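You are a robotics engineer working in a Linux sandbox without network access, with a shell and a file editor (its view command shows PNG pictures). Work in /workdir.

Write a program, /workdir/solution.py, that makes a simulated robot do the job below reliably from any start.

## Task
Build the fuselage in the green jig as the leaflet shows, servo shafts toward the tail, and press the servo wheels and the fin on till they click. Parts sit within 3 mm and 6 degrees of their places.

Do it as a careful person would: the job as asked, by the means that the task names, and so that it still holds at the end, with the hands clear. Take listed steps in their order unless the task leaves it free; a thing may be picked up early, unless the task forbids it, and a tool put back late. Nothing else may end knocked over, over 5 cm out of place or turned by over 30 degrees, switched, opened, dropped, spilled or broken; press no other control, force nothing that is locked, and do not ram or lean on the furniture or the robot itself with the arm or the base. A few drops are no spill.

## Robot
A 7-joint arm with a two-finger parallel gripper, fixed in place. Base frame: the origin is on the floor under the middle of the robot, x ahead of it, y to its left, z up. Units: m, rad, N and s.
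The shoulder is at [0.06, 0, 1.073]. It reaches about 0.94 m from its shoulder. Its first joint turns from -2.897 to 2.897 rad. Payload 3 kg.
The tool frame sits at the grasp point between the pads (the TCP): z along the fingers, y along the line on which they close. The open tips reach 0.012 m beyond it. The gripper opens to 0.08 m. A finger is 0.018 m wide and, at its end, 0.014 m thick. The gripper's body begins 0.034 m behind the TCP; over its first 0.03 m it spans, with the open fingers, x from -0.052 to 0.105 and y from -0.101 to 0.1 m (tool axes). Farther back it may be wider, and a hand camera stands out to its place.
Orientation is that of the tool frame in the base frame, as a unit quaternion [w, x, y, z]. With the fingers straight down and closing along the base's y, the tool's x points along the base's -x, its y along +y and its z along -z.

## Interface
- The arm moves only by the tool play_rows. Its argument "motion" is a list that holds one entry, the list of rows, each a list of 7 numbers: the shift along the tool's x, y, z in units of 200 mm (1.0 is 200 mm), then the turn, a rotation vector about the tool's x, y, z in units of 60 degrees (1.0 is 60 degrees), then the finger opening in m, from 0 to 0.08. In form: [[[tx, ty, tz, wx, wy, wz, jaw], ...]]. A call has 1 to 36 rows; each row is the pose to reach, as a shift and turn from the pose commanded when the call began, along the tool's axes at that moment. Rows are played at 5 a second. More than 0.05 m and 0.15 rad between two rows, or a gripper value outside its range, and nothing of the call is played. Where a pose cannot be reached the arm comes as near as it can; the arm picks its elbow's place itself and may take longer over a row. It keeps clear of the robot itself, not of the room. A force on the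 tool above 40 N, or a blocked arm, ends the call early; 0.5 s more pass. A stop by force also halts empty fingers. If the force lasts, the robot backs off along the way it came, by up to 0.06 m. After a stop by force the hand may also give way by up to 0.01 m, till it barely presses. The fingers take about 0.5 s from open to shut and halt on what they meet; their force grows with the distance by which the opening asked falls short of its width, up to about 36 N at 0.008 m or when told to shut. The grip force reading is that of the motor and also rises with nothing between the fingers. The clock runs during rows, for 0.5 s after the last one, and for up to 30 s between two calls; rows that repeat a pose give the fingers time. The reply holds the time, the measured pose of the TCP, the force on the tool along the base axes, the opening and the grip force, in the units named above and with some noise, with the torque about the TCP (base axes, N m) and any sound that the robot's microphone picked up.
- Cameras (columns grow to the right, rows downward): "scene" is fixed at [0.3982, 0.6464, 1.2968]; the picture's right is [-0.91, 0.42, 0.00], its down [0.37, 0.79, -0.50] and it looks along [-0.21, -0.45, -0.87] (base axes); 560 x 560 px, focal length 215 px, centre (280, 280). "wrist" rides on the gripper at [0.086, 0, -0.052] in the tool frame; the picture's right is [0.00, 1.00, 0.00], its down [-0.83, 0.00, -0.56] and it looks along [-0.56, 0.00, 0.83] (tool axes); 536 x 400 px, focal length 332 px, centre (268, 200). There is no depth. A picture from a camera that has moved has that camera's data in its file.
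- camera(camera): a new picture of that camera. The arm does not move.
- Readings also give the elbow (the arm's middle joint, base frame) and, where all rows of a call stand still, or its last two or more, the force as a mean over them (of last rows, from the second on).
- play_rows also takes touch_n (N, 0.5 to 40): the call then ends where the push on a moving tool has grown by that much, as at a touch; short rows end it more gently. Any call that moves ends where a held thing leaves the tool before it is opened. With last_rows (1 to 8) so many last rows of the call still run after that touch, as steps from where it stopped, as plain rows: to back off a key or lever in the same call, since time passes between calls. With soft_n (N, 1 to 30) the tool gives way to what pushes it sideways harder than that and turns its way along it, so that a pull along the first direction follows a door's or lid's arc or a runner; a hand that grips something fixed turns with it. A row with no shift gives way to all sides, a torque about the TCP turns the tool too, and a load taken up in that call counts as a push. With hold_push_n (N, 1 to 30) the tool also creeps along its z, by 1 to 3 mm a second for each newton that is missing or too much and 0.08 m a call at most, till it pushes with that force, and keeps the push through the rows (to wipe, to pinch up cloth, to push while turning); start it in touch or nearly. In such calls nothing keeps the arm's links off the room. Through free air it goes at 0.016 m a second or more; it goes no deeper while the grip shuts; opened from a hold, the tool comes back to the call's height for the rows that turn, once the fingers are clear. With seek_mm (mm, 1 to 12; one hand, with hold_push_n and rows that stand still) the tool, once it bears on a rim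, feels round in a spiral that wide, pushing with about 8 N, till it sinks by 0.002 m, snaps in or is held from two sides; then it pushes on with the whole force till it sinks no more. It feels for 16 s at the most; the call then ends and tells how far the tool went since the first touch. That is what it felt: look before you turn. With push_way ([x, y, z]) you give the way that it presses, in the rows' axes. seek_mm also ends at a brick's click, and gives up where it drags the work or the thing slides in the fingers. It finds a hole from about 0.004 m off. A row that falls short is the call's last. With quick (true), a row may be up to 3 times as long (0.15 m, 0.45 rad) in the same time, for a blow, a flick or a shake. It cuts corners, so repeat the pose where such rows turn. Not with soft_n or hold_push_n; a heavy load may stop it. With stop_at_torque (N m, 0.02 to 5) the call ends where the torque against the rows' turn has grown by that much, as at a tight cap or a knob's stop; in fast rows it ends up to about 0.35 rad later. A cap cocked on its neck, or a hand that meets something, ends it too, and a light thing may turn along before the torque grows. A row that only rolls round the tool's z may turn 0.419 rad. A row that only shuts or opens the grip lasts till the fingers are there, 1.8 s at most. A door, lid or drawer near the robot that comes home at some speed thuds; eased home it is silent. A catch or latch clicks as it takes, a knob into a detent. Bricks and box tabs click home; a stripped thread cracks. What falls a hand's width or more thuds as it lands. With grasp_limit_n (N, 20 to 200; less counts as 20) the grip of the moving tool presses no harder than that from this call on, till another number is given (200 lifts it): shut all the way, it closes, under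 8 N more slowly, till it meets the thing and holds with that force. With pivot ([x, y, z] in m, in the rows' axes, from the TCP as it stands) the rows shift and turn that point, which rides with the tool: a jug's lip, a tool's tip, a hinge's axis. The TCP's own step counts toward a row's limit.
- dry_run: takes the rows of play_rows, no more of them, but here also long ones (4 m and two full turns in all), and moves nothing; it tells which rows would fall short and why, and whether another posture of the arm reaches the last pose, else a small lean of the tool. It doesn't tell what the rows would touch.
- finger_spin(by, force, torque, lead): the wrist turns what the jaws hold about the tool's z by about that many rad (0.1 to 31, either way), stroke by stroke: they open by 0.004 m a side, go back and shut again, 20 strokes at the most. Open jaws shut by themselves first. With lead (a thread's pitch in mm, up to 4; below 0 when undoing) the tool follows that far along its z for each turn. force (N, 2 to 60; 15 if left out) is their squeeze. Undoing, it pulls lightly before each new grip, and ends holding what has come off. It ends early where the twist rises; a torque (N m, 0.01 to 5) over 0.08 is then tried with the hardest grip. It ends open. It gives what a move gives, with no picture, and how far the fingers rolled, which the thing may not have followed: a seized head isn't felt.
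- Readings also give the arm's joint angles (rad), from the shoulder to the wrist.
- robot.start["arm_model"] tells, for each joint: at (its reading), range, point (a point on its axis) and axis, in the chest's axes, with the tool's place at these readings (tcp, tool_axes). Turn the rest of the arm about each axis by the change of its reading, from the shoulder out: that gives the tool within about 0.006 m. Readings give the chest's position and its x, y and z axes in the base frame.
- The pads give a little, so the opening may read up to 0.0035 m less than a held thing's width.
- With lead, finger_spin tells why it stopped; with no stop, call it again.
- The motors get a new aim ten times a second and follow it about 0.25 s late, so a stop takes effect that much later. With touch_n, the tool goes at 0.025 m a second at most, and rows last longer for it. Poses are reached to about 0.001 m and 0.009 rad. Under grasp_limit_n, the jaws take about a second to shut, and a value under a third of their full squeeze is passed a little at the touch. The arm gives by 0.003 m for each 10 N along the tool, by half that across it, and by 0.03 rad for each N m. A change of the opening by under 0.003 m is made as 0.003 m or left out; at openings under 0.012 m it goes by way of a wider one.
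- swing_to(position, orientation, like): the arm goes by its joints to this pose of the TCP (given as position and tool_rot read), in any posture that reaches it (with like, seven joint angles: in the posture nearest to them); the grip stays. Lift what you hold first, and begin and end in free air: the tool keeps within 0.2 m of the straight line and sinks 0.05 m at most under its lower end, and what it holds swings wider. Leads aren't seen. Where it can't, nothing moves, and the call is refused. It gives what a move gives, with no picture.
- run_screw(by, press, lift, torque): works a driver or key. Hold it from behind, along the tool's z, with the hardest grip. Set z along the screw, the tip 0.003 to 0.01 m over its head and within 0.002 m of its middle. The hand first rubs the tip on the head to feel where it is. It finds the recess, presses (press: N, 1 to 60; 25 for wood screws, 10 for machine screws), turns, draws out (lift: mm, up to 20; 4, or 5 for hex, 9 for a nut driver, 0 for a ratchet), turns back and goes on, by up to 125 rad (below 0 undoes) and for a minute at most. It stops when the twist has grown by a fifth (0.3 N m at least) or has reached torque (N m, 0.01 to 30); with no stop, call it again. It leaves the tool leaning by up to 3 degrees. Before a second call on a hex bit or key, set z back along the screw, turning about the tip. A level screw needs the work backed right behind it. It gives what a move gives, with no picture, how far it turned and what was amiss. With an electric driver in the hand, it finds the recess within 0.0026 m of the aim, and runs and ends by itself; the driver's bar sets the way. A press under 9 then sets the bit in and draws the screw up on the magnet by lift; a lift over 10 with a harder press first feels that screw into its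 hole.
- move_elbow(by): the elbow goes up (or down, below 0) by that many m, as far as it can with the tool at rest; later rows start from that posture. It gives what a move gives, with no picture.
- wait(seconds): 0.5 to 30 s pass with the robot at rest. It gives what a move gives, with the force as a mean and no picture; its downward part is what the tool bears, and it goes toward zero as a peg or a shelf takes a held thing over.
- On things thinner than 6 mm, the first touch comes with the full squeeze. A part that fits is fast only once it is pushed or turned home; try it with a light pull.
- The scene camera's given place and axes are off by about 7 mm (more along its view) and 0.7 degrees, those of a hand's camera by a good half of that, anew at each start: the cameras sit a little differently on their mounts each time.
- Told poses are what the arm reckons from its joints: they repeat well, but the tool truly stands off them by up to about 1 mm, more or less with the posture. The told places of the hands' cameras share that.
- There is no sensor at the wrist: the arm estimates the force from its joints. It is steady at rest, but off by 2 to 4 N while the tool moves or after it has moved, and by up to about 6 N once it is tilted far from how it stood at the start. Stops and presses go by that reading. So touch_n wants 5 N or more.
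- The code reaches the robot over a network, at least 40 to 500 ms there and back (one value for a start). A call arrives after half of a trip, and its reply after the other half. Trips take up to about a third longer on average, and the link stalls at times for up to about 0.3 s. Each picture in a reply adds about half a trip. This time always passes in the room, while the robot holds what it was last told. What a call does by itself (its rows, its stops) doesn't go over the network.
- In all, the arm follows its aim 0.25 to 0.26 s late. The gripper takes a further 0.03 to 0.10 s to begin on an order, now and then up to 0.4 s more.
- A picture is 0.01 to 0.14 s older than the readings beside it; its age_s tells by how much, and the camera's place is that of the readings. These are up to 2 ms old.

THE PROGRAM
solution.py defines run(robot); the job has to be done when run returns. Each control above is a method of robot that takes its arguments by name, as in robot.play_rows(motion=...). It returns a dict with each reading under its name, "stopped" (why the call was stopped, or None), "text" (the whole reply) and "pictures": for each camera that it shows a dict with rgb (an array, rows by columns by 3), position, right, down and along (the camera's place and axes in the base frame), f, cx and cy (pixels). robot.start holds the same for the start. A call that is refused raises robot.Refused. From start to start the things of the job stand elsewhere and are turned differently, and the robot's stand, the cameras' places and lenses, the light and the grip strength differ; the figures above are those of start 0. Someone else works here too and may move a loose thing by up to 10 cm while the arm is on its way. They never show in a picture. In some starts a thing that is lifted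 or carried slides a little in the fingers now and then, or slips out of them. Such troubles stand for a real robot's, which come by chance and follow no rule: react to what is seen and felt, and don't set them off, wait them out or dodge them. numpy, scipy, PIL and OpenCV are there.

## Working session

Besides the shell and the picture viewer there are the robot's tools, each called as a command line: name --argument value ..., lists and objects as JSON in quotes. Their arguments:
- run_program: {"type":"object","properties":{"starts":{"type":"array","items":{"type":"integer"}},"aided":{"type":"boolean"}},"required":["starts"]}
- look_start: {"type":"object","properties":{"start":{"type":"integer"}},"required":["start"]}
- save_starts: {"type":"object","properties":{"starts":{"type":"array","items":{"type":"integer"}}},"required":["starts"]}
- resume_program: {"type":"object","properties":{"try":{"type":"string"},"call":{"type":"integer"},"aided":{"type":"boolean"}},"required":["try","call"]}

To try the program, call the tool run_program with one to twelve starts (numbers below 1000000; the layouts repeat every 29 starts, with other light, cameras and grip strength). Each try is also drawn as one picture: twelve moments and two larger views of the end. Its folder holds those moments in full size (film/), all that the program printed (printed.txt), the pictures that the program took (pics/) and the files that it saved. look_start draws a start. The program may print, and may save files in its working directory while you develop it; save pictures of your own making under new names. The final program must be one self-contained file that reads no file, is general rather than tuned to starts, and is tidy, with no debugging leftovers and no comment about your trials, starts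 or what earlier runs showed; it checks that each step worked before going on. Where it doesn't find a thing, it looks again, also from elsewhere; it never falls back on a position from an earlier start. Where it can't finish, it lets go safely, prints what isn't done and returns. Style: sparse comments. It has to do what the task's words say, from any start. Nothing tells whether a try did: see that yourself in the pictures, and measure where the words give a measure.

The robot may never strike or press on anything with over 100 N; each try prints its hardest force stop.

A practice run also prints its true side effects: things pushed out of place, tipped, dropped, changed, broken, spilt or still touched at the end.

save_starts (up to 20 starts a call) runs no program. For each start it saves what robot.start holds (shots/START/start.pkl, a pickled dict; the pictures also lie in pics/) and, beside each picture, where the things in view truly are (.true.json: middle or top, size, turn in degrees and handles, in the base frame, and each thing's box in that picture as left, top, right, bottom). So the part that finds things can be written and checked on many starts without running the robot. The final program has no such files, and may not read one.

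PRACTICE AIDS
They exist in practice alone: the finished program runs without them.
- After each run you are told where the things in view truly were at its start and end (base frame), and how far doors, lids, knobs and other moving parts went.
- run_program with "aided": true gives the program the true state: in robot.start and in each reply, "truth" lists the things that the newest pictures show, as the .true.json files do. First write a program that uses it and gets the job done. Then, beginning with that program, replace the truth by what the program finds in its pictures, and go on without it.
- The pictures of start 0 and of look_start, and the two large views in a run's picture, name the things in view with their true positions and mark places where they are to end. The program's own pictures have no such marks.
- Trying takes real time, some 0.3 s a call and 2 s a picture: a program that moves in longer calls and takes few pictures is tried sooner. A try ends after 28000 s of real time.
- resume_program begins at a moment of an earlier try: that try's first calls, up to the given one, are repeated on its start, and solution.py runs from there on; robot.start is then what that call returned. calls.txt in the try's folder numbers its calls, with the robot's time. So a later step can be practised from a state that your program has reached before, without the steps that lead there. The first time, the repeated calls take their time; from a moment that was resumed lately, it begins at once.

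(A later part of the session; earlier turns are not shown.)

```bash
cd /workdir && cat src/e_arm.py; cat dev.py | head -80; cat lg.sh; cat sim.py | head -150
```

```text
# ---------------------------------------------------------------- the arm

class Trouble(Exception):
    """A step did not work; the caller looks again and retries."""


class NoView(Trouble):
    """The camera cannot be brought to see something."""


class Kinematics:
    """The arm's joints, for choosing poses that it reaches with ease."""

    def __init__(self, start):
        model = start['arm_model']
        chest = pose(np.array(start['chest position']) * 1000, np.array(start['chest axes']).T)
        self.rest = np.array(model['at'])
        self.limits = np.array(model['range']).T
        self.point = apply(chest, np.array(model['point']) * 1000)
        self.axis = unit(np.array(model['axis']) @ chest[:3, :3].T)
        self.tool = chest @ pose(np.array(model['tcp']) * 1000, np.array(model['tool_axes']).T)

    def chain(self, q):
        """Tool poses, joint axes and points on them, for rows of joint angles."""
        R, p = np.tile(np.eye(3), (len(q), 1, 1)), np.zeros((len(q), 3))
        axes, points = [], []
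        for axis, point, angle in zip(self.axis, self.point, (q - self.rest).T):
            axes.append(R @ axis)
            points.append(R @ point + p)
            R = R @ Rotation.from_rotvec(angle[:, None] * axis).as_matrix()
            p = points[-1] - R @ point
        T = np.tile(np.eye(4), (len(q), 1, 1))
        T[:, :3, :3], T[:, :3, 3] = R @ self.tool[:3, :3], R @ self.tool[:3, 3] + p
        return T, np.stack(axes, 1), np.stack(points, 1)

    def forward(self, q):
        """Tool poses and Jacobians (m, rad)."""
        T, axes, points = self.chain(q)
        levers = T[:, None, :3, 3] - points
        return T, np.concatenate([np.cross(axes, levers / 1000), axes], 2).transpose(0, 2, 1)

    def limbs(self, q):
        """The middles of four balls that cover the elbow and the forearm's end."""
        _, axes, points = self.chain(q)
        return points[:, [3, 3, 5, 5]] + axes[:, [3, 3, 5, 5]] * np.array([-55, 55, 0, 70])[:, None]

    def solve(self, goals):
        """Elbow-up joint angles for each pose, and how strained they are (inf: out of reach)."""
        goals = np.array(goals)
        wrist = goals[:, :3, 3] - 200 * goals[:, :3, 2] - self.point[0]
        q = np.tile([0, 0.3, 0, 1.9, 0, 0.9, 0], (len(goals), 1))
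        q[:, 0] = np.arctan2(wrist[:, 1], wrist[:, 0])
        middle = self.limits[:, 6].mean()
        roll = q[:, 0] - np.arctan2(-goals[:, 0, 1], goals[:, 1, 1])
        q[:, 6] = (roll - middle + math.pi) % (2 * math.pi) - math.pi + middle
        for step in range(24):
            T, J = self.forward(q)
            twist = Rotation.from_matrix(goals[:, :3, :3] @ T[:, :3, :3].transpose(0, 2, 1)).as_rotvec()
            error = np.c_[(goals[:, :3, 3] - T[:, :3, 3]) / 1000, twist]
            inverse = J.transpose(0, 2, 1) @ np.linalg.inv(J @ J.transpose(0, 2, 1) + 3e-4 * np.eye(6))
            ease = -q * np.array([0, 0, 0.5, 0, 0.15, 0, 0]) * (step < 18)
            change = ease + (inverse @ (error[..., None] - J @ ease[..., None]))[..., 0]
            q += change / np.maximum(1, np.abs(change).max(1, keepdims=True) / 0.5)
            q[:, 3] = np.maximum(q[:, 3], 0.55)
        room = np.minimum(q - self.limits[0], self.limits[1] - q).min(1)
        strain = (4 * np.maximum(0.3 - room, 0) + 2 * np.maximum(1.0 - q[:, 3], 0) + 5 * np.maximum(q[:, 3] - 2.8, 0)
                  + 2 * np.maximum(0.3 - q[:, 5], 0) + np.maximum(np.abs(q[:, 4]) - 0.7, 0))
        reached = (np.abs(error[:, :3]).max(1) < 0.001) & (np.abs(twist).max(1) < 0.004) & (room > 0.05)
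        return q, np.where(reached & (np.abs(q[:, 2]) < 0.7) & (np.abs(q[:, 4]) < 1.5), strain, np.inf)


class Arm:
    """The robot's controls, in mm and with poses in the base frame."""

    def __init__(self, robot):
        self.robot = robot
        self.kinematics = Kinematics(robot.start)
        self.snaps = 0
        self.read(robot.start)
        self.aim, self.jaw = self.pose, min(self.width, 80.0)

    def read(self, reply):
        w, x, y, z = reply['tool_rot']
        self.pose = pose(np.array(reply['position']) * 1000, Rotation.from_quat([x, y, z, w]).as_matrix())
        self.joints = np.array(reply['joint angles'])
        self.force = np.array(reply['wrist_force'])
        self.width = reply['width'] * 1000
        self.stopped = reply['stopped']
        self.snaps += any(word in str(reply.get('heard')) for word in ('snap', 'click'))

    def rows(self, poses):
        steps = [difference(self.aim, T) for T in poses]
        for before, step in zip(steps, steps[1:]):
            if np.linalg.norm(step[3:] - before[3:]) > math.pi:
                step[3:] -= 2 * math.pi * unit(step[3:])
        return [[*map(float, s[:3] / 200), *map(float, s[3:] / (60 * DEG)), self.jaw / 1000] for s in steps]

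    def play(self, poses, **options):
        self.read(self.robot.play_rows(motion=[self.rows(poses)], **options))
        self.follow_aim(self.pose if 'hold_push_n' in options else poses[-1])

    def follow_aim(self, aim):
        """Rows count from the commanded pose, about which the arm comes to rest with some play."""
        lost = self.stopped or (np.array(apart(aim, self.pose)) > (1.4, 0.6)).any()
        self.aim = self.pose if lost else nudged(aim, 0.15 * difference(aim, self.pose))

    def reaches(self, poses):
        picks = np.unique(np.linspace(0, len(poses) - 1, 30).round().astype(int))
        try:
            return 'would fall short' not in self.robot.dry_run(motion=[self.rows([poses[i] for i in picks])])['text']
        except self.robot.Refused:
            return False

    def follow(self, path, pace=40, **options):
        """Moves through the poses, with up to pace mm a row. Tells whether nothing stopped it."""
        path = list(path)
        while path:
            rows, here = [], self.aim
            while path and len(rows) < 34 and apart(self.aim, here)[1] < 140:
                step = difference(here, path[0])
                n = math.ceil(max(np.linalg.norm(step[:3]) / pace, np.linalg.norm(step[3:]) / min(0.13, pace / 200), 1e-6))
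                here = nudged(here, step / n)
                rows.append(here)
                if n == 1:
                    path.pop(0)
            self.play(rows + rows[-1:] * (not options), **options)
            if self.stopped:
                return False
        return True

    def set_jaw(self, mm, **options):
        self.jaw = float(np.clip(mm, 0, 80))
        self.play([self.aim] * 3, **options)

    def rest(self, seconds=0.5):
        self.read(self.robot.wait(seconds=seconds))

    def swing(self, goal, joints):
        x, y, z, w = map(float, Rotation.from_matrix(goal[:3, :3]).as_quat())
        self.read(self.robot.swing_to(position=list(map(float, goal[:3, 3] / 1000)), orientation=[w, x, y, z],
                                      like=list(map(float, joints))))
        self.follow_aim(goal)

    def picture(self, camera='wrist'):
        return self.robot.camera(camera=camera)['pictures'][camera]


def camera_pose(picture):
    axes = np.array([picture['right'], picture['down'], picture['along']]).T
    return pose(np.array(picture['position']) * 1000, Rotation.from_matrix(axes).as_matrix())


# ---------------------------------------------------------------- the hand

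DOWN = pose(axes=np.diag([1.0, -1.0, -1.0]))
TIP = 12.0
CRUISE = 75
LIMB_RADIUS = 70


def finger(sign):
    pad = rect(0, 14, -9, 10.5)
    shank = [(9, -9), (14, -9), (26, -25), (26, -37), (13, -37), (13, -20)]
    return Shape([Prism('hand', 'x', -9.5, 9.5, np.multiply(pad, (sign, 1))),
                  Prism('hand', 'x', -10.5, 10.5, np.multiply(shank, (sign, 1)))], 8)


FINGERS = {sign: finger(sign) for sign in (-1, 1)}
PALM = Shape([box('hand', -24, 24, -102, 102, -70, -35), box('hand', -33, 33, -103, 103, -105, -70),
              box('hand', -52.5, -24, -19, 19, -75, -44.5),
              Prism('hand', 'y', -17, 17, [(24, -57), (78, -57), (96, -47.5), (110, -67), (110, -100), (24, -100)]),
              post('hand', 0, 0, 55, -140, -105, 10), post('hand', 0, 0, 95, -260, -140, 12)], 9)
FINGER_SKIN = Shape([box('hand', -9, 9, 0, 14, -9, TIP), box('hand', -10, 10, 6, 20, -17, -9),
                     box('hand', -10.5, 10.5, 10, 26, -35, -17)], 3).cloud
PALM_HULL = np.vstack([PALM.corners, PALM.cloud[::25]])


def finger_points(jaw):
    one = FINGER_SKIN + (0, jaw / 2, 0)
    return np.vstack([one, one * (1, -1, 1)])


def off_walls(points, margin):
    """Per set of points: whether it keeps this far from the two walls and from the workbench beside the table."""
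    x, y, z = np.moveaxis(points, -1, 0)
    by_bench = (x > WORKBENCH_EDGE - margin) & (z < WORKBENCH_TOP + margin)
    return ((x > TABLE.low[0] + margin) & (y < TABLE.high[1] - margin) & ~by_bench).all(-1)


class Room:
    """Heights of things on the table, for keeping the hand clear of them."""

    def __init__(self, clouds):
        points = np.vstack(clouds)
        self.corner = np.floor(points[:, :2].min(0)) - 40
        self.cells = (points[:, :2].max(0) + 40 - self.corner).astype(int)
        heights = np.zeros(self.cells, np.float32)
        np.maximum.at(heights, self.index(points), points[:, 2].astype(np.float32))
        self.widened = {0: heights}

    def index(self, points):
        cell = np.clip((points[..., :2] - self.corner + 0.5).astype(int), 0, self.cells - 1)
        return cell[..., 0], cell[..., 1]

    def height(self, points, margin):
        if margin not in self.widened:
            self.widened[margin] = cv2.dilate(self.widened[0], np.ones((2 * margin + 1,) * 2, np.uint8))
        return self.widened[margin][self.index(points)]

    def gap(self, poses, points, margin, floor=0):
        """Per pose: how far the points stay above all that is within the margin of them."""
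        gaps = [np.zeros(0)]
        for k in range(0, len(poses), 500):
            placed = place_all(poses[k:k + 500], points)
            gaps.append((placed[..., 2] - np.maximum(self.height(placed, margin), floor)).min(1))
        return np.concatenate(gaps)

    def clear(self, poses, points):
        """Per pose: whether the points are in free air, where the arm may move fast."""
        return (self.gap(poses, points, 15, CRUISE) > 12) & off_walls(place_all(poses, points), 8)

    def hidden(self, points, eyes):
        """Per eye: the share of its points that lie behind something."""
        shares = np.zeros((len(eyes), points.shape[-2]), bool)
        for part_way in np.linspace(0.04, 0.8, 70):
            sight = points + part_way * (eyes[:, None] - points)
            shares |= sight[..., 2] < self.height(sight, 2)
        return shares.mean(1)
import sys,os,glob,pickle,json,time
sys.path.insert(0,'/workdir')
for f in sorted(glob.glob('/workdir/src/*.py')): exec(compile(open(f).read(),f,'exec'))
from mont import mont,norm
def things(i):
    t=json.load(open(f'/workdir/shots/{i}/pics/000_scene.true.json'))['things']
    tw=json.load(open(f'/workdir/shots/{i}/pics/000_wrist.true.json'))['things']
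    for x in tw:
        if not any(y['name']==x['name'] and y['centre']==x['centre'] for y in t): t.append(x)
    return t
def true_jig(t):
    F=[x for x in t if x['name'] in('forked former','firewall','low former','window former')]
    X={'forked former':-15,'firewall':97,'low former':209,'window former':321}
    R=turn(EZ,F[0]['yaw']-90)
    o=np.mean([np.array(x['centre'])*1000-apply(R,(X[x['name']],105,0)) for x in F],0); o[2]=740
    return pose(o)@R
def draw(view,bodies,s=3,crop=None,others=(),col=(0,255,0)):
    im=cv2.resize(norm(view.rgb[...,::-1]),None,fx=s,fy=s,interpolation=cv2.INTER_CUBIC); allp=[]
    for k,(sh,T) in enumerate(bodies):
        t=Trace(view,sh,T,[b for j,b in enumerate(bodies) if j!=k]+list(others),most=5000)
        for p,a,r in zip(t.pixels,t.along,t.rim):
            q=(p+.5)*s-.5; allp.append(q)
            if col is None: continue
            cv2.line(im,tuple(((q-a*1.2)*16).astype(int)),tuple(((q+a*1.2)*16).astype(int)),col if r else (0,255,255),1,cv2.LINE_AA,4)
    if crop:
        c=(np.min(allp,0)+np.max(allp,0))/2 if allp else np.zeros(2); w,h=(crop,crop) if np.isscalar(crop) else crop
        x=int(np.clip(c[0]-w/2,0,max(im.shape[1]-w,0))); y=int(np.clip(c[1]-h/2,0,max(im.shape[0]-h,0))); im=im[y:y+h,x:x+w]
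    return im
def ypr(T): return '(%.1f %.1f %.1f | %.1f %.1f %.1f)'%(*T[:3,3],*Rotation.from_matrix(T[:3,:3]).as_euler('ZYX',degrees=True))
def hand_at(mount,jaw): return [(FINGERS[s],inv(mount)@shift(y=s*jaw/2)) for s in (-1,1)]
class Data:
    def __init__(s,n):
        d=sorted(glob.glob(f'/workdir/runs/01[0-9]_start{n}/log.pkl'))[0]
        L=s.L=pickle.load(open(d,'rb')); s.J,s.M,cams=pickle.load(open(d.replace('log','cal'),'rb')); s.n=n
        allv=L['views']+[v for t,c in L['close'] for v in c]
        V=[None if v is None else View(v[1],c,hand_at(s.M,80)) for v,c in zip(allv,cams)]
        k=len(L['views']); s.survey=V[:k]; s.things=[t for t in L['things'] if 'yaw' in t]
        for t in s.things: t['at']=apply(inv(s.J),np.array(t['centre'])*1000); t['hd']=(t['yaw']-heading(s.J)+180)%360-180
        s.close=[(t,[v for v in V[k+2*i:k+2*i+2] if v is not None]) for i,(t,c) in enumerate(L['close'])]
        for t,_ in s.close: t['at']=apply(inv(s.J),np.array(t['centre'])*1000); t['hd']=(t['yaw']-heading(s.J)+180)%360-180
def crop(view,p,mm=40,out=160):
    c=view.project(np.array(p,float)); r=mm*view.f/np.linalg.norm(view.camera[:3,3]-p); s=out/(2*r)
    return cv2.warpAffine(norm(view.rgb[...,::-1]),np.array([[-s,0,out/2+s*c[0]],[0,-s,out/2+s*c[1]]]),(out,out),flags=cv2.INTER_CUBIC)
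def notes(run):
    out=[]
    with open(f'/workdir/runs/{run}/notes.pkl','rb') as f:
        while True:
            try: out.append(pickle.load(f))
            except EOFError: return out
def note_views(n):
    return [View(dict(rgb=cv2.imdecode(b,1),f=f,cx=c[0]+.5,cy=c[1]+.5),cam,list(zip((FINGERS[-1],FINGERS[1]),H))) for b,f,c,cam,H in n['views']]
_K=[]
def KIT():
    if not _K: _K.extend(kit())
    return _K
def note_bodies(n,*without): return [(FIXTURES,np.eye(4))]+[(LEAFLET,n['leaflet'])]+[(p.shape,T) for i,(p,T) in enumerate(zip(KIT(),n['poses'])) if T is not None and i not in without]
def truths(run):
    out={}
    with open(f'/workdir/runs/{run}/truth.pkl','rb') as f:
        while True:
            try: c,t=pickle.load(f); out[c]=t
            except EOFError: return out
#!/bin/bash
# lg.sh run [from] [to]
awk -v a=${2:-38} -v b=${3:-99999} '$1>=a && $1<=b' /workdir/runs/$1/log.txt | grep -v drift | sed -e 's/play_rows stopped in row [0-9]*: the force on the tool changed by as much as was asked.*got/TOUCH/' -e 's/ \[\]$//' -e 's/-0\.0\b/0/g; s/\b0\.0\b/0/g; s/\b0\./\./g' | cut -c1-${W:-170}
"""sim.py layouts... : offline run of the planner with a perfect arm and perfect sight"""
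__name0__=__name__; __name__='x'
exec(open('/workdir/tmp/t9.py').read())
class Ref(Exception): pass
class FakeArm:
    def __init__(s,b):
        s.kinematics=b.arm.kinematics; s.pose=b.arm.pose; s.width=s.jaw=80; s.snaps=0; s.stopped=None; s.force=np.zeros(3); s.b=b
        s.joints=s.kinematics.solve([s.pose])[0][0]; s.robot=type('R',(),{'Refused':Ref})
    def follow(s,path,pace=40,**o):
        s.pose=path[-1]; q,st=s.kinematics.solve([s.pose]); s.joints=q[0]
        if not np.isfinite(st[0]): OUT.append('   ! unreachable '+ypr(s.b.tool)+' q4 %.2f'%q[0,3])
        return True
    def play(s,poses,**o):
        if o.get('hold_push_n',0)>=20: s.snaps+=1
    def set_jaw(s,mm): s.jaw=s.width=mm if mm else s.grip
    def rest(s,*a): pass
    def reaches(s,p): return True
    def swing(s,g,q): s.pose=g; s.joints=q
class Seen:
    def __init__(s,shape,T,*a,**k): s.pose=T; s.edges=s.colours=s.quality=s.score=1; s.found=True
Sighting=Fit=Seen
def in_hand(part,tool,grasped,*a): return tool@grasped,False
def best_views(*a): return []
OUT=[]
def log(*a):
    if a[0] in('aside','TROUBLE','TROUBLE again','tour','no low way') or a[0]=='plan' and (VERB or a[-1]>6): OUT.append('   '+' '.join(map(_fmt,a)))
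def checkpoint(*a): pass
def note(*a): pass
def print_(*a): pass
Fitting.push=lambda s,d,**k: s.arm.follow([s.bench.told(s.short_of(max(d,0)))])
class Sim(Builder):
    def look(s): return None
    def shoot(s): return None,None
    def register(s,*a): return None
    def clues(s,*a): return []
    def remeasure(s,*a): return True
    def find(s,part,*a,**k): part.prior=np.eye(6); return Seen(None,part.pose)
    def feel_down(s,goal,*a): s.glide(goal); return False
    def grasp(s,part,hold,views): s.arm.grip=hold.grip.width; super().grasp(part,hold,views)
    def set_down(s,plan):
        part=s.held; super().set_down(plan)
        part.pose=part.tidy(part.pose)
def make(f):
    b=offline(f); b.__class__=Sim; b.drift=np.eye(4); b.arm=FakeArm(b); return b
VERB=False
if __name0__=='__main__':
    import builtins,io,contextlib
    for n in sys.argv[1:]:
        if n=='-v': VERB=True; continue
        t=time.time(); b=make(n if '/' in n else f'lay/{n}.pkl'); OUT.clear()
        with contextlib.redirect_stdout(io.StringIO()):
            for p in b.parts:
                if not b.place(p): OUT.append('   FAILED '+p.name+' '+ypr(p.pose)); p.pose,p.placed=p.goal,True
        print(n,'%.0fs'%(time.time()-t)); print('\n'.join(dict.fromkeys(OUT)),flush=True)
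```

```bash
cd /workdir && W=150 ./lg.sh 033_start152 600 760 | head -120; cat show.py
```

```text
600 lined up [-.7 -.6 -.2|-.3 .1 0]
602 pushed 1.13 [-1.9, -1.9, 2.5] [-1.2 0 -.4|-.2 .1 .2]
602 centre [.3, .1, 0]
613 check side .46 .36 [-.6 .5 0|.5 0 -.4]
614 ===== 7 side clock 1206.70 cpu 132.76 real 1201.57
620 find side (116.8 -198.0 5.5|0 -.1 .3) .63 .61 .88 2
620 plan side (135.0 -31.0 16.0|0 0 0) (-20.0 0 58.0|0 -10.0 180.0) 3 17.00 17.00 False None 1.00 1.32
625 pre-grasp .56 .62 [0 .1 -.4|-.2 -.7 0]
627 down False False 62.12 [-.4, 2.0, 1.5] [-.1 -.6 -.3|0 -.1 0]
629 gripped 2.70 3 [0, 2.1, 1.4] [.3 -.2 -.2|.1 0 0]
635   firm .46 .20 slid .30 .41 13.96
635 in hand False [0 -.4 -.1|.1 .2 .1]
635 base firewall .28 [.1 .3 .5|.3 .1 -.2]
635 base window former .41 [-.1 .3 0|-.2 .1 .7]
635 base forked former .46 [-.2 .2 -.3|-.1 .3 .1]
635 base low former .00 [-.5 .7 -.5|-.2 -.1 .2]
638   firm .41 .18 slid .27 .36 29.06
638 in hand False [0 -.4 -.1|.2 .2 .1]
638 base firewall .22 [.2 .4 .5|.2 .1 -.3]
638 base window former .37 [0 .2 0|-.2 .1 .8]
638 base forked former .45 [0 .4 -.3|-.1 .2 .1]
638 base low former .00 [-.5 .7 -.5|-.2 -.1 .2]
639 lined up [-.2 -.2 -.1|.3 .1 .1]
641 pushed -1.05 [-1.7, .2, 2.1] [-.5 -.3 1.0|0 0 .1]
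641 centre [.2, -.7, 0]
649 check side .50 .34 [.3 0 .1|-.4 -.1 -.1]
650 ===== 8 boom clock 1265.40 cpu 135.60 real 1281.90
657 find servo plate (478.4 3.5 17.0|-5.8 -.5 .2) .55 .89 .76 2
657 aside servo plate (-80.0 -110.0 1.5|90.0 0 0) (0 20.0 12.1|-90.0 0 180.0) 52 66.00 66.00 False [50.0, 0, 0] 5.85 9.64
662 pre-grasp .65 .89 [0 -.1 0|-.1 -.2 -.1]
664 !! play_rows TOUCH 
664 down True True 28.77 [-1.5, 1.0, 1.6] [.2 -.6 -.3|.2 0 0]
667 gripped 51.00 52 [-2.3, -.1, 1.0] [-.3 -.4 .5|.1 -.1 0]
668 !! play_rows TOUCH 
669 loose .85 [-22.9, 19.0, 2.7] 51.00 [-.2 -.8 .7|-.7 .3 -.1]
670 loose 1.27 [-24.6, 19.0, 1.3] 51.00 [-.3 -1.2 .9|-.1 .3 0]
671 loose 1.98 [-25.2, 18.7, 2.4] 51.00 [-.3 -1.9 .9|.1 .1 0]
672 loose 2.55 [-24.3, 19.3, -.4] 51.00 [-.4 -2.5 .9|.2 .1 .1]
673 loose 3.04 [-21.2, 20.5, -2.9] 51.00 [-.1 -3.0 .6|-.4 -.4 -.1]
674 loose 3.61 [-22.0, 18.6, -2.2] 51.00 [-.2 -3.6 .4|-.1 .1 0]
675 !! play_rows the force on the tool passed its limit at 40 N (the readings are from  
676 TROUBLE the servo plate slipped out of the fingers 
678 ===== 8 boom clock 1365.20 cpu 156.79 real 1415.60
687 find servo plate (481.6 3.6 17.3|-6.9 0 -.1) .52 .89 .75 2
687 aside servo plate (-80.0 -125.0 1.5|-90.0 0 0) (0 -20.0 11.1|90.0 0 180.0) 52 66.00 66.00 False [24.0, 0, 0] 3.32 7.12
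692 pre-grasp .61 .88 [.1 -.1 -.3|.3 -.7 0]
694 !! play_rows TOUCH 
694 down True True 28.44 [.8, .1, .4] [.2 .8 .2|.1 -.1 0]
697 gripped 51.00 52 [-.1, -.3, 0] [.1 -.3 1.0|0 -.1 .1]
698 !! play_rows TOUCH 
699 loose 1.20 [-26.2, 17.9, 2.0] 51.30 [-.6 -1.1 1.0|-.9 .5 -.4]
700 loose 1.77 [-24.3, 17.7, -.4] 51.00 [-.6 -1.7 .7|-.1 0 .4]
701 loose 2.48 [-22.2, 20.3, -3.1] 51.00 [-.6 -2.4 .7|0 -.1 .4]
702 loose 3.04 [-22.7, 20.1, -3.2] 51.30 [-.7 -3.0 .7|.1 -.3 .1]
703 loose 3.61 [-18.0, 22.2, -6.6] 51.30 [-.9 -3.5 .6|.3 0 -.3]
704 !! play_rows the held thing left the tool 
705 TROUBLE the servo plate slipped out of the fingers 
707 ===== 8 boom clock 1463.30 cpu 174.91 real 1542.37
715 find boom (474.0 186.8 6.9|179.5 .9 -3.3) .54 .81 .86 2
726 squared 252 0 66.00 [-.8, 1.5, .3]
739 squared 39 0 66.00 [-3.0, 1.3, -.2]
741 plan boom (330.0 0 43.0|0 0 0) (-25.0 0 8.0|0 0 180.0) 10 24.00 24.00 False None .88 1.06
749 pre-grasp .55 .75 [-.7 .3 -.8|1.5 .6 .1]
751 down False False 15.55 [-.9, .9, -.8] [.3 -.7 -.1|.3 0 -.3]
753 gripped 9.30 10 [-.9, .3, -.3] [.2 -.8 .2|-.2 .3 -.2]
759   firm .39 .72 slid .44 .70 3.17
759 in hand False [.1 -.2 .1|0 0 -.3]
759 base low former .35 [.1 .2 -.7|0 .1 0]
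"""show.py run 'python filter on n (c=call, l=label, p=part index)' [cols] [scale] [crop] [all]"""
exec(open('/workdir/dev.py').read())
a=sys.argv; ims=[];lab=[]
cols=int(a[3]) if len(a)>3 else 4; s=float(a[4]) if len(a)>4 else 1.5; cr=int(a[5]) if len(a)>5 else 400; mode=a[6] if len(a)>6 else ''
for run in a[1].split(','):
  for n in notes(run):
    if not eval(a[2],dict(c=n['call'],l=n['label'],p=n['part'])): continue
    i=n['part']; b=[(KIT()[i].shape,n['poses'][i])] if n['poses'][i] is not None else []
    for v in note_views(n):
        if mode=='all': im=draw(v,note_bodies(n),s,None)
        elif mode=='raw': im=draw(v,b,s,cr or None,note_bodies(n,i),None)
        else: im=draw(v,b,s,cr or None,note_bodies(n,i))
        ims.append(im); lab.append('%s %d %s'%(run.split('start')[-1],n['call'],n['label']))
mont(ims,cols,'/workdir/tmp/a.png',lab); print(len(ims))
```

```bash
cd /workdir && ls runs | grep -E "^03[0-3]" | tr '\n' ' '; for r in runs/030*; do W=150 ./lg.sh $(basename $r) | grep -E "loose|gripped|aside|down" | head -50; done
```

```text
030_start65 031_start123 031_start124 031_start125 031_start126 031_start127 031_start128 031_start129 031_start130 031_start131 031_start132 031_start133 031_start134 032_start146 032_start164 033_start135 033_start136 033_start137 033_start138 033_start139 033_start140 033_start141 033_start142 033_start143 033_start144 033_start145 033_start152 45 aside servo plate (-95.0 -110.0 1.5|120.0 0 0) (0 26.8 12.5|-90.0 10.0 180.0) 52 74.00 66.00 False 6.28
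52 down True True 29.68 [-1.4, -1.2, 1.6] [.3 .2 .1|.3 -.1 .2]
55 gripped 50.60 52 [-2.0, .3, 1.1] [.3 .1 1.1|.1 -.2 -.3]
68 aside servo plate (-95.0 -110.0 1.5|60.0 0 0) (0 -20.0 11.1|-90.0 0 180.0) 52 66.00 66.00 False 6.27
78 down True True 28.63 [.2, -.1, 2.0] [-.1 -.4 .5|-.3 .1 .1]
81 gripped 50.60 52 [-1.4, -.4, 2.6] [-.2 0 .6|-.2 .1 .1]
82 loose .28 [-8.5, 4.8, 4.0] 50.60 [0 .3 .1|-.1 0 0]
83 loose 1.06 [-24.9, 17.7, 6.4] 50.80 [.2 1.0 .2|.4 -.2 0]
84 loose 1.63 [-24.0, 17.9, 7.4] 50.80 [.2 1.6 .2|.2 .1 0]
85 loose 2.12 [-23.9, 18.3, 5.4] 50.80 [.4 2.1 .1|.2 -.2 .1]
86 loose 2.69 [-22.6, 19.2, 4.1] 50.80 [.6 2.6 .1|.2 -.2 .1]
87 loose 3.46 [-24.1, 18.2, 6.0] 50.80 [.4 3.4 .2|.2 .1 .3]
88 loose 3.82 [-20.4, 20.7, 3.8] 50.80 [.5 3.8 .1|0 .3 .1]
89 loose 4.10 [-20.9, 20.5, 3.3] 50.80 [.7 4.1 0|0 0 0]
90 loose 4.45 [-21.5, 21.5, 3.6] 50.80 [.8 4.4 0|0 0 -.1]
91 loose 4.88 [-22.1, 21.2, 4.4] 50.80 [.8 4.8 .1|0 0 -.3]
92 loose 5.37 [-18.0, 22.6, 2.1] 50.80 [.8 5.3 0|-.1 .1 -.3]
93 loose 5.94 [-19.7, 23.9, 2.7] 50.80 [.6 5.9 -.2|-.1 .1 .3]
94 loose 6.58 [-19.1, 22.5, 2.5] 50.80 [.6 6.6 -.2|-.1 .1 .4]
95 loose 7.07 [-20.1, 22.3, 2.4] 50.80 [.8 7.0 -.2|-.2 -.2 .1]
96 loose 7.78 [-19.5, 22.3, 1.0] 51.00 [.5 7.8 .1|.1 -.1 -.1]
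97 loose 8.41 [-22.1, 21.5, 3.6] 51.00 [.6 8.4 .1|.2 -.2 0]
98 loose 8.91 [-20.2, 22.0, 2.1] 51.00 [.5 8.9 .1|.1 .1 -.1]
99 loose 9.62 [-19.8, 20.6, 2.3] 50.80 [.5 9.6 -.1|.1 -.1 .1]
100 loose 11.31 [-20.3, 19.9, .6] 50.80 [1.1 11.3 -.2|-.3 .1 -.4]
101 loose 12.52 [-21.9, 20.3, 4.1] 50.80 [1.2 12.5 .2|.3 -.2 .3]
102 loose 13.22 [-22.5, 21.0, 2.8] 50.80 [1.7 13.1 0|-.1 .1 0]
103 loose 13.86 [-23.4, 20.3, 4.9] 50.80 [1.8 13.7 0|-.1 .1 -.1]
104 loose 14.71 [-20.4, 21.6, 3.8] 50.80 [1.6 14.6 -.2|-.3 .2 -.1]
105 loose 15.70 [-20.1, 22.5, 2.8] 50.80 [2.0 15.6 -.1|-.4 .1 0]
106 loose 16.76 [-20.4, 22.3, 3.3] 50.80 [1.9 16.7 0|-.1 0 .3]
107 loose 17.96 [-19.8, 22.3, 3.0] 50.80 [1.9 17.9 0|-.1 0 .3]
108 loose 19.45 [-20.2, 21.6, 3.4] 50.80 [2.3 19.3 .3|.1 0 .1]
109 loose 20.22 [-17.6, 23.2, 2.4] 50.80 [2.4 20.1 .2|0 0 0]
110 loose 21.21 [-17.9, 23.4, 2.5] 50.80 [2.4 21.1 .2|0 0 0]
111 loose 22.77 [-18.9, 25.7, 2.5] 50.60 [2.4 22.6 .1|0 .1 .1]
112 loose 23.55 [-18.2, 24.2, 2.0] 50.60 [2.1 23.5 0|0 .1 0]
113 loose 48.22 [-.5, 1.1, .2] 50.60 [1.9 48.3 .2|-.2 -.2 -.5]
121 set down [0 .2 2.3|0 .1 .2]
```

```bash
cd /workdir && python3 show.py 033_start152 "c in (657,662,687)" 3 1.2 520 && sed -n 660,680p runs/033_start152/calls.txt | cut -c1-200
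```

```text
5
660 1300.4 s play_rows
661 1301.7 s wait
662 1301.8 s camera
663 1303.3 s play_rows
664 1306.4 s play_rows
665 1307.3 s play_rows
666 1308.8 s play_rows
667 1310.0 s wait
668 1311.6 s play_rows
669 1319.6 s play_rows
670 1327.5 s play_rows
671 1335.4 s play_rows
672 1343.3 s play_rows
673 1351.2 s play_rows
674 1359.1 s play_rows
675 1360.4 s play_rows
676 1362.1 s play_rows
677 1364.0 s play_rows
678 1365.2 s wait
679 1378.5 s play_rows
680 1380.5 s swing_to
```

View /workdir/tmp/a.png

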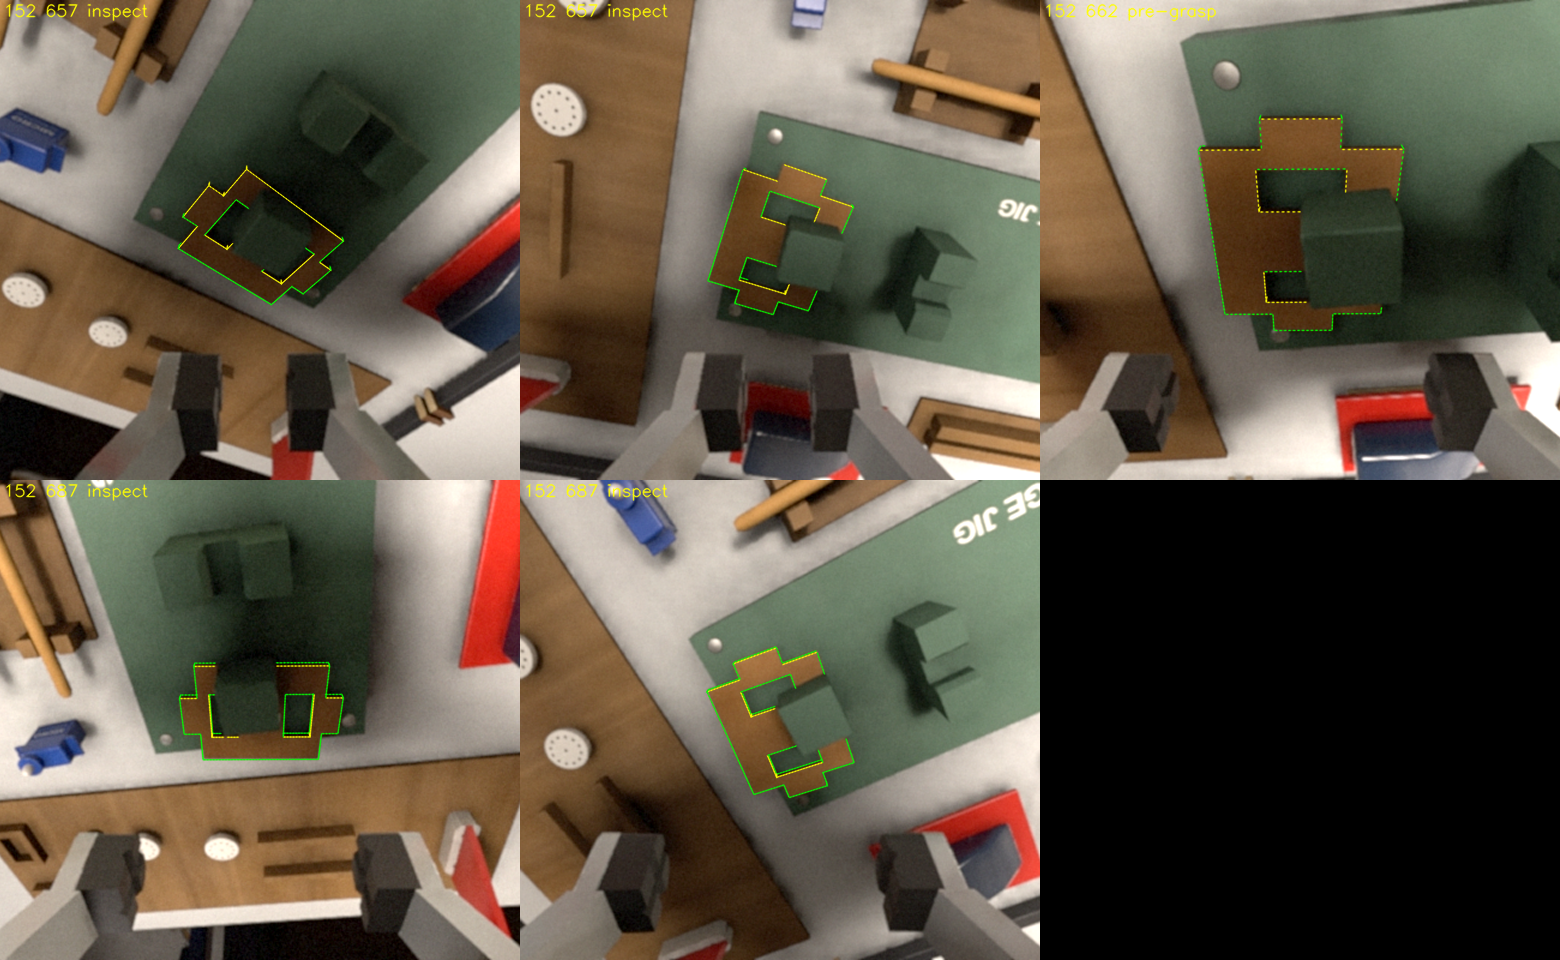

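```bash
cd /workdir && W=190 ./lg.sh 033_start142 760 900 | head -70; echo; W=190 ./lg.sh 033_start138 | grep -n -i "plate" | head -40
```

```text
765 squared 39 0 65.90 [-.4, .2, -.4]
767 plan boom (330.0 0 43.0|0 0 0) (-8.6 0 7.9|0 10.0 180.0) 10 24.00 24.00 False None .73 .99
772 pre-grasp .76 .81 [-.3 -.1 0|-1.3 .4 .1]
774 down False False 29.92 [1.0, 2.8, 1.6] [.2 0 -.3|-.3 -.1 -.1]
776 gripped 9.20 10 [-.3, 2.3, 1.5] [-.3 .1 0|0 .3 -.2]
782   firm .73 .72 slid .04 .66 28.76
782 in hand False [0 0 .1|0 -.1 .1]
782 base low former .46 [.8 -.1 .3|-.1 0 0]
785   firm .65 .73 slid .72 .73 .56
785 in hand False [0 -.1 .1|0 -.1 .1]
785 base low former .51 [1.0 -.1 -.1|-.1 0 0]
786 lined up [-.2 -.6 0|0 -.3 0]
787 !! play_rows TOUCH 
787 pushed .34 [.5, .3, 3.0] [0 -.3 -.3|-.1 -.1 0]
787 centre [-1.0, -.3, 0]
788 centre [-.1, .1, 0]
797 check boom .66 .68 [.3 0 -.1|.3 0 .1]
798 ===== 9 servo plate clock 1617.30 cpu 223.40 real 1637.47
806 find servo plate (517.9 271.3 1.8|-27.7 0 0) .74 .83 1.08 2
806 aside servo plate (-80.0 -170.0 1.5|0 0 0) (0 18.2 14.0|90.0 30.0 180.0) 52 66.00 66.00 True None 6.26 10.79
811 pre-grasp .83 .79 [.2 .1 .1|-.1 0 0]
813 !! play_rows TOUCH 
813 down True True 16.02 [-.5, -.8, 1.8] [.5 .2 -.2|.1 0 .2]
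815 !! play_rows the force on the tool passed its limit at 40 N (the readings are from  
816 gripped .00 52 [1.6, -.7, 1.3] [2.2 -.1 2.2|0 .1 .1]
817 TROUBLE the grip on the servo plate failed 
819 ===== 9 servo plate clock 1659.20 cpu 232.27 real 1675.64
827 find servo plate (514.3 275.3 1.9|-28.4 0 .1) .75 .83 1.09 2
827 TROUBLE the servo plate cannot be gripped 
828 ===== 9 servo plate clock 1695.40 cpu 254.66 real 1720.77
835 find servo plate (514.2 275.3 1.8|-28.4 0 .1) .74 .81 1.07 2
835 TROUBLE the servo plate cannot be gripped 
836 ===== 9 servo plate clock 1728.10 cpu 277.85 real 1778.13
842 find servo plate (514.6 275.3 1.6|-28.4 0 .2) .70 .84 1.03 2
842 TROUBLE the servo plate cannot be gripped 
842 FAILED servo plate
843 ===== 14 dowel clock 1758.30 cpu 299.71 real 1830.09
843 RESULT ['firewall', 'servo plate', 'servo', 'servo', 'servo wheel', 'servo wheel', 'dowel', 'dowel', 'hatch', 'tailplane', 'fin']

17:42 find servo plate (648.9 31.2 10.0|105.8 -3.1 13.3) .50 .37 .65 11
245:688 ===== 9 servo plate clock 1292.50 cpu 151.06 real 1310.02
246:695 find servo plate (648.7 31.1 9.7|-74.4 3.2 -11.8) .56 .48 .75 2
247:695 aside servo plate (-95.0 -95.0 1.5|90.0 0 0) (0 7.9 11.8|-90.0 5.0 180.0) 52 66.00 66.00 True None 3.00 6.82
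252:707 TROUBLE the grip on the servo plate failed 
253:709 ===== 9 servo plate clock 1333.90 cpu 161.24 real 1350.90
254:717 find servo plate (649.0 54.2 10.0|-81.5 1.3 -12.3) .55 .48 .74 2
255:717 aside servo plate (-80.0 -125.0 1.5|0 0 0) (0 -16.8 12.5|90.0 10.0 180.0) 52 66.00 66.00 False None 1.46 5.34
263:738 ===== 9 servo plate clock 1413.60 cpu 167.40 real 1430.01
264:753 find servo plate (-80.1 -125.1 1.3|.2 0 .1) .68 .87 1.03 2
267:784 plan servo plate (225.0 0 60.5|0 0 0) (0 0 11.1|90.0 0 180.0) 52 66.00 66.00 False None 1.34 1.40
283:821 check servo plate .51 .78 [.4 -.2 .2|.1 .1 0]
293:854 base servo plate .63 [.2 -.2 .4|.2 .1 -.2]
296:857 base servo plate .74 [.3 -.1 .5|.2 .1 -.2]
309:893 base servo plate .57 [.2 -.8 .4|.1 .1 -.1]
312:896 base servo plate .68 [.2 -.7 .5|.1 .1 0]
```

```bash
cd /workdir && W=190 ./lg.sh 029_start113 | grep -A12 "===== 9" | head -40; cat tmp/t9.py; cat tmp/s5.py; python3 show.py 033_start142 "c in (806,811,827)" 3 1 0
```

```text
412 ===== 9 servo plate clock 735.60 cpu 50.56 real 960.98
420 find servo plate (518.3 271.1 1.4|-27.7 0 0) .73 .82 1.06 2
420 aside servo plate (-80.0 -140.0 6.6|-60.0 0 8.0) (0 18.2 14.0|90.0 30.0 180.0) 52 66.00 66.00 True 10.67
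425 pre-grasp .04 -.86 [-.4 0 .3|.3 .1 .6]
425 TROUBLE the servo plate has moved 
427 ===== 9 servo plate clock 764.90 cpu 57.16 real 995.69
435 find servo plate (554.4 232.6 1.5|154.0 -.1 0) .72 .86 1.06 2
442 find servo plate (554.3 232.8 1.5|154.1 0 0) .75 .83 1.08 2
454 squared 252 0 66.00 [.4, 1.1, 3.6]
467 squared 39 0 66.00 [1.0, -.3, 3.5]
469 plan servo plate (225.0 0 60.5|0 0 0) (0 5.6 13.5|90.0 20.0 180.0) 52 66.00 66.00 False 3.37
476 pre-grasp .76 .84 [0 -.1 .2|0 0 0]
478 !! play_rows TOUCH 
478 down True True 14.65 [-.8, .6, 2.6] [-.5 -.1 -.2|0 0 0]
481 gripped 50.70 52 [.2, .1, 1.1] [-.1 -.2 0|0 0 0]
487   firm .69 .33 slid .70 .34 .10
487 in hand False [.4 -.2 .2|-.1 -.1 -.1]
487 base side .75 [.5 -.2 -.1|0 -.1 .1]
exec(open('/workdir/dev.py').read())
def offline(f):
    st=pickle.load(open(f,'rb'))
    b=Builder.__new__(Builder); b.arm=Arm.__new__(Arm); b.arm.kinematics=Kinematics.__new__(Kinematics); b.arm.kinematics.__dict__.update(st['kin'])
    b.arm.pose=st['pos']; b.arm.width=80; b.arm.snaps=0; b.__dict__.update(st['bench']); b.parts=kit(); b.held=b.hold=b.taken=None; b.failures,b.setbacks=[],0
    for p,(T,placed) in zip(b.parts,st['parts']): p.pose,p.placed=(None if T is None else p.tidy(T)),placed
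    return b
if __name__=='__main__':
  for f in sys.argv[1:]:
    b=offline(f)
    for p in b.parts:
        if p.placed: continue
        t=time.time(); bl=b.in_the_way(p); pl=Planner(b,p).direct()
        msg='%s %s'%(p.name,[x.name for x in bl])
        if pl: msg+=' %s w%.0f %s %.2f'%(ypr(pl.grip.tool),pl.grip.width,np.round(pl.openings),pl.cost)
        else:
            pl=Planner(b,p).staging(); msg+=' final %d holds %d STAGE %s'%(len(Planner(b,p).final_grips()),len(Planner(b,p).holds(p.grips)),pl and (ypr(pl.target),ypr(pl.grip.tool),round(pl.cost,2)))
        print(msg,'%.1fs'%(time.time()-t)); p.pose=p.goal; p.placed=True
"""s5.py run:start:part:call ... : re-find the part in the last inspect note, then plan offline"""
import sys,glob; A=sys.argv[1:]; sys.argv=sys.argv[:1]; __name__='y'
exec(open('/workdir/sim.py').read().replace("Sighting=Fit=Seen","").replace("def best_views(*a): return []",""))
real=Sighting,Fit,best_views
import io,contextlib
for spec in A:
    r,s,p,c=spec.split(':'); run='%s_start%s'%(r,s); p=int(p); c=int(c)
    n=[n for n in notes(run) if n['part']==p and n['call']<=c and n['label']=='inspect'][-1]
    f=[f for f in sorted(glob.glob(f'runs/{run}/state*.pkl')) if int(f[-8:-4])<=n['call']][-1]
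    Sighting,Fit,best_views=real
    b=offline(f); b.drift=np.eye(4); part=b.parts[p]
    for q,T in zip(b.parts,n['poses']): q.pose=T
    t=time.time(); seen=b.find(part,b.clues(note_views(n),part),part.pose,np.inf)
    print(spec,part.name,ypr(n['poses'][p]),'->',ypr(part.pose),'%.2f %.2f %.2f'%(seen.edges,seen.colours,seen.quality),'%.0fs'%(time.time()-t))
    Sighting=Fit=Seen; best_views=lambda *a:[]
    b.__class__=Sim; b.arm=FakeArm(b); OUT.clear(); t=time.time(); VERB=True
    with contextlib.redirect_stdout(io.StringIO()): ok=b.place(part)
    print('\n'.join(x[:190] for x in dict.fromkeys(OUT)),'\n  ',ok,'%.0fs'%(time.time()-t),flush=True)
5
```

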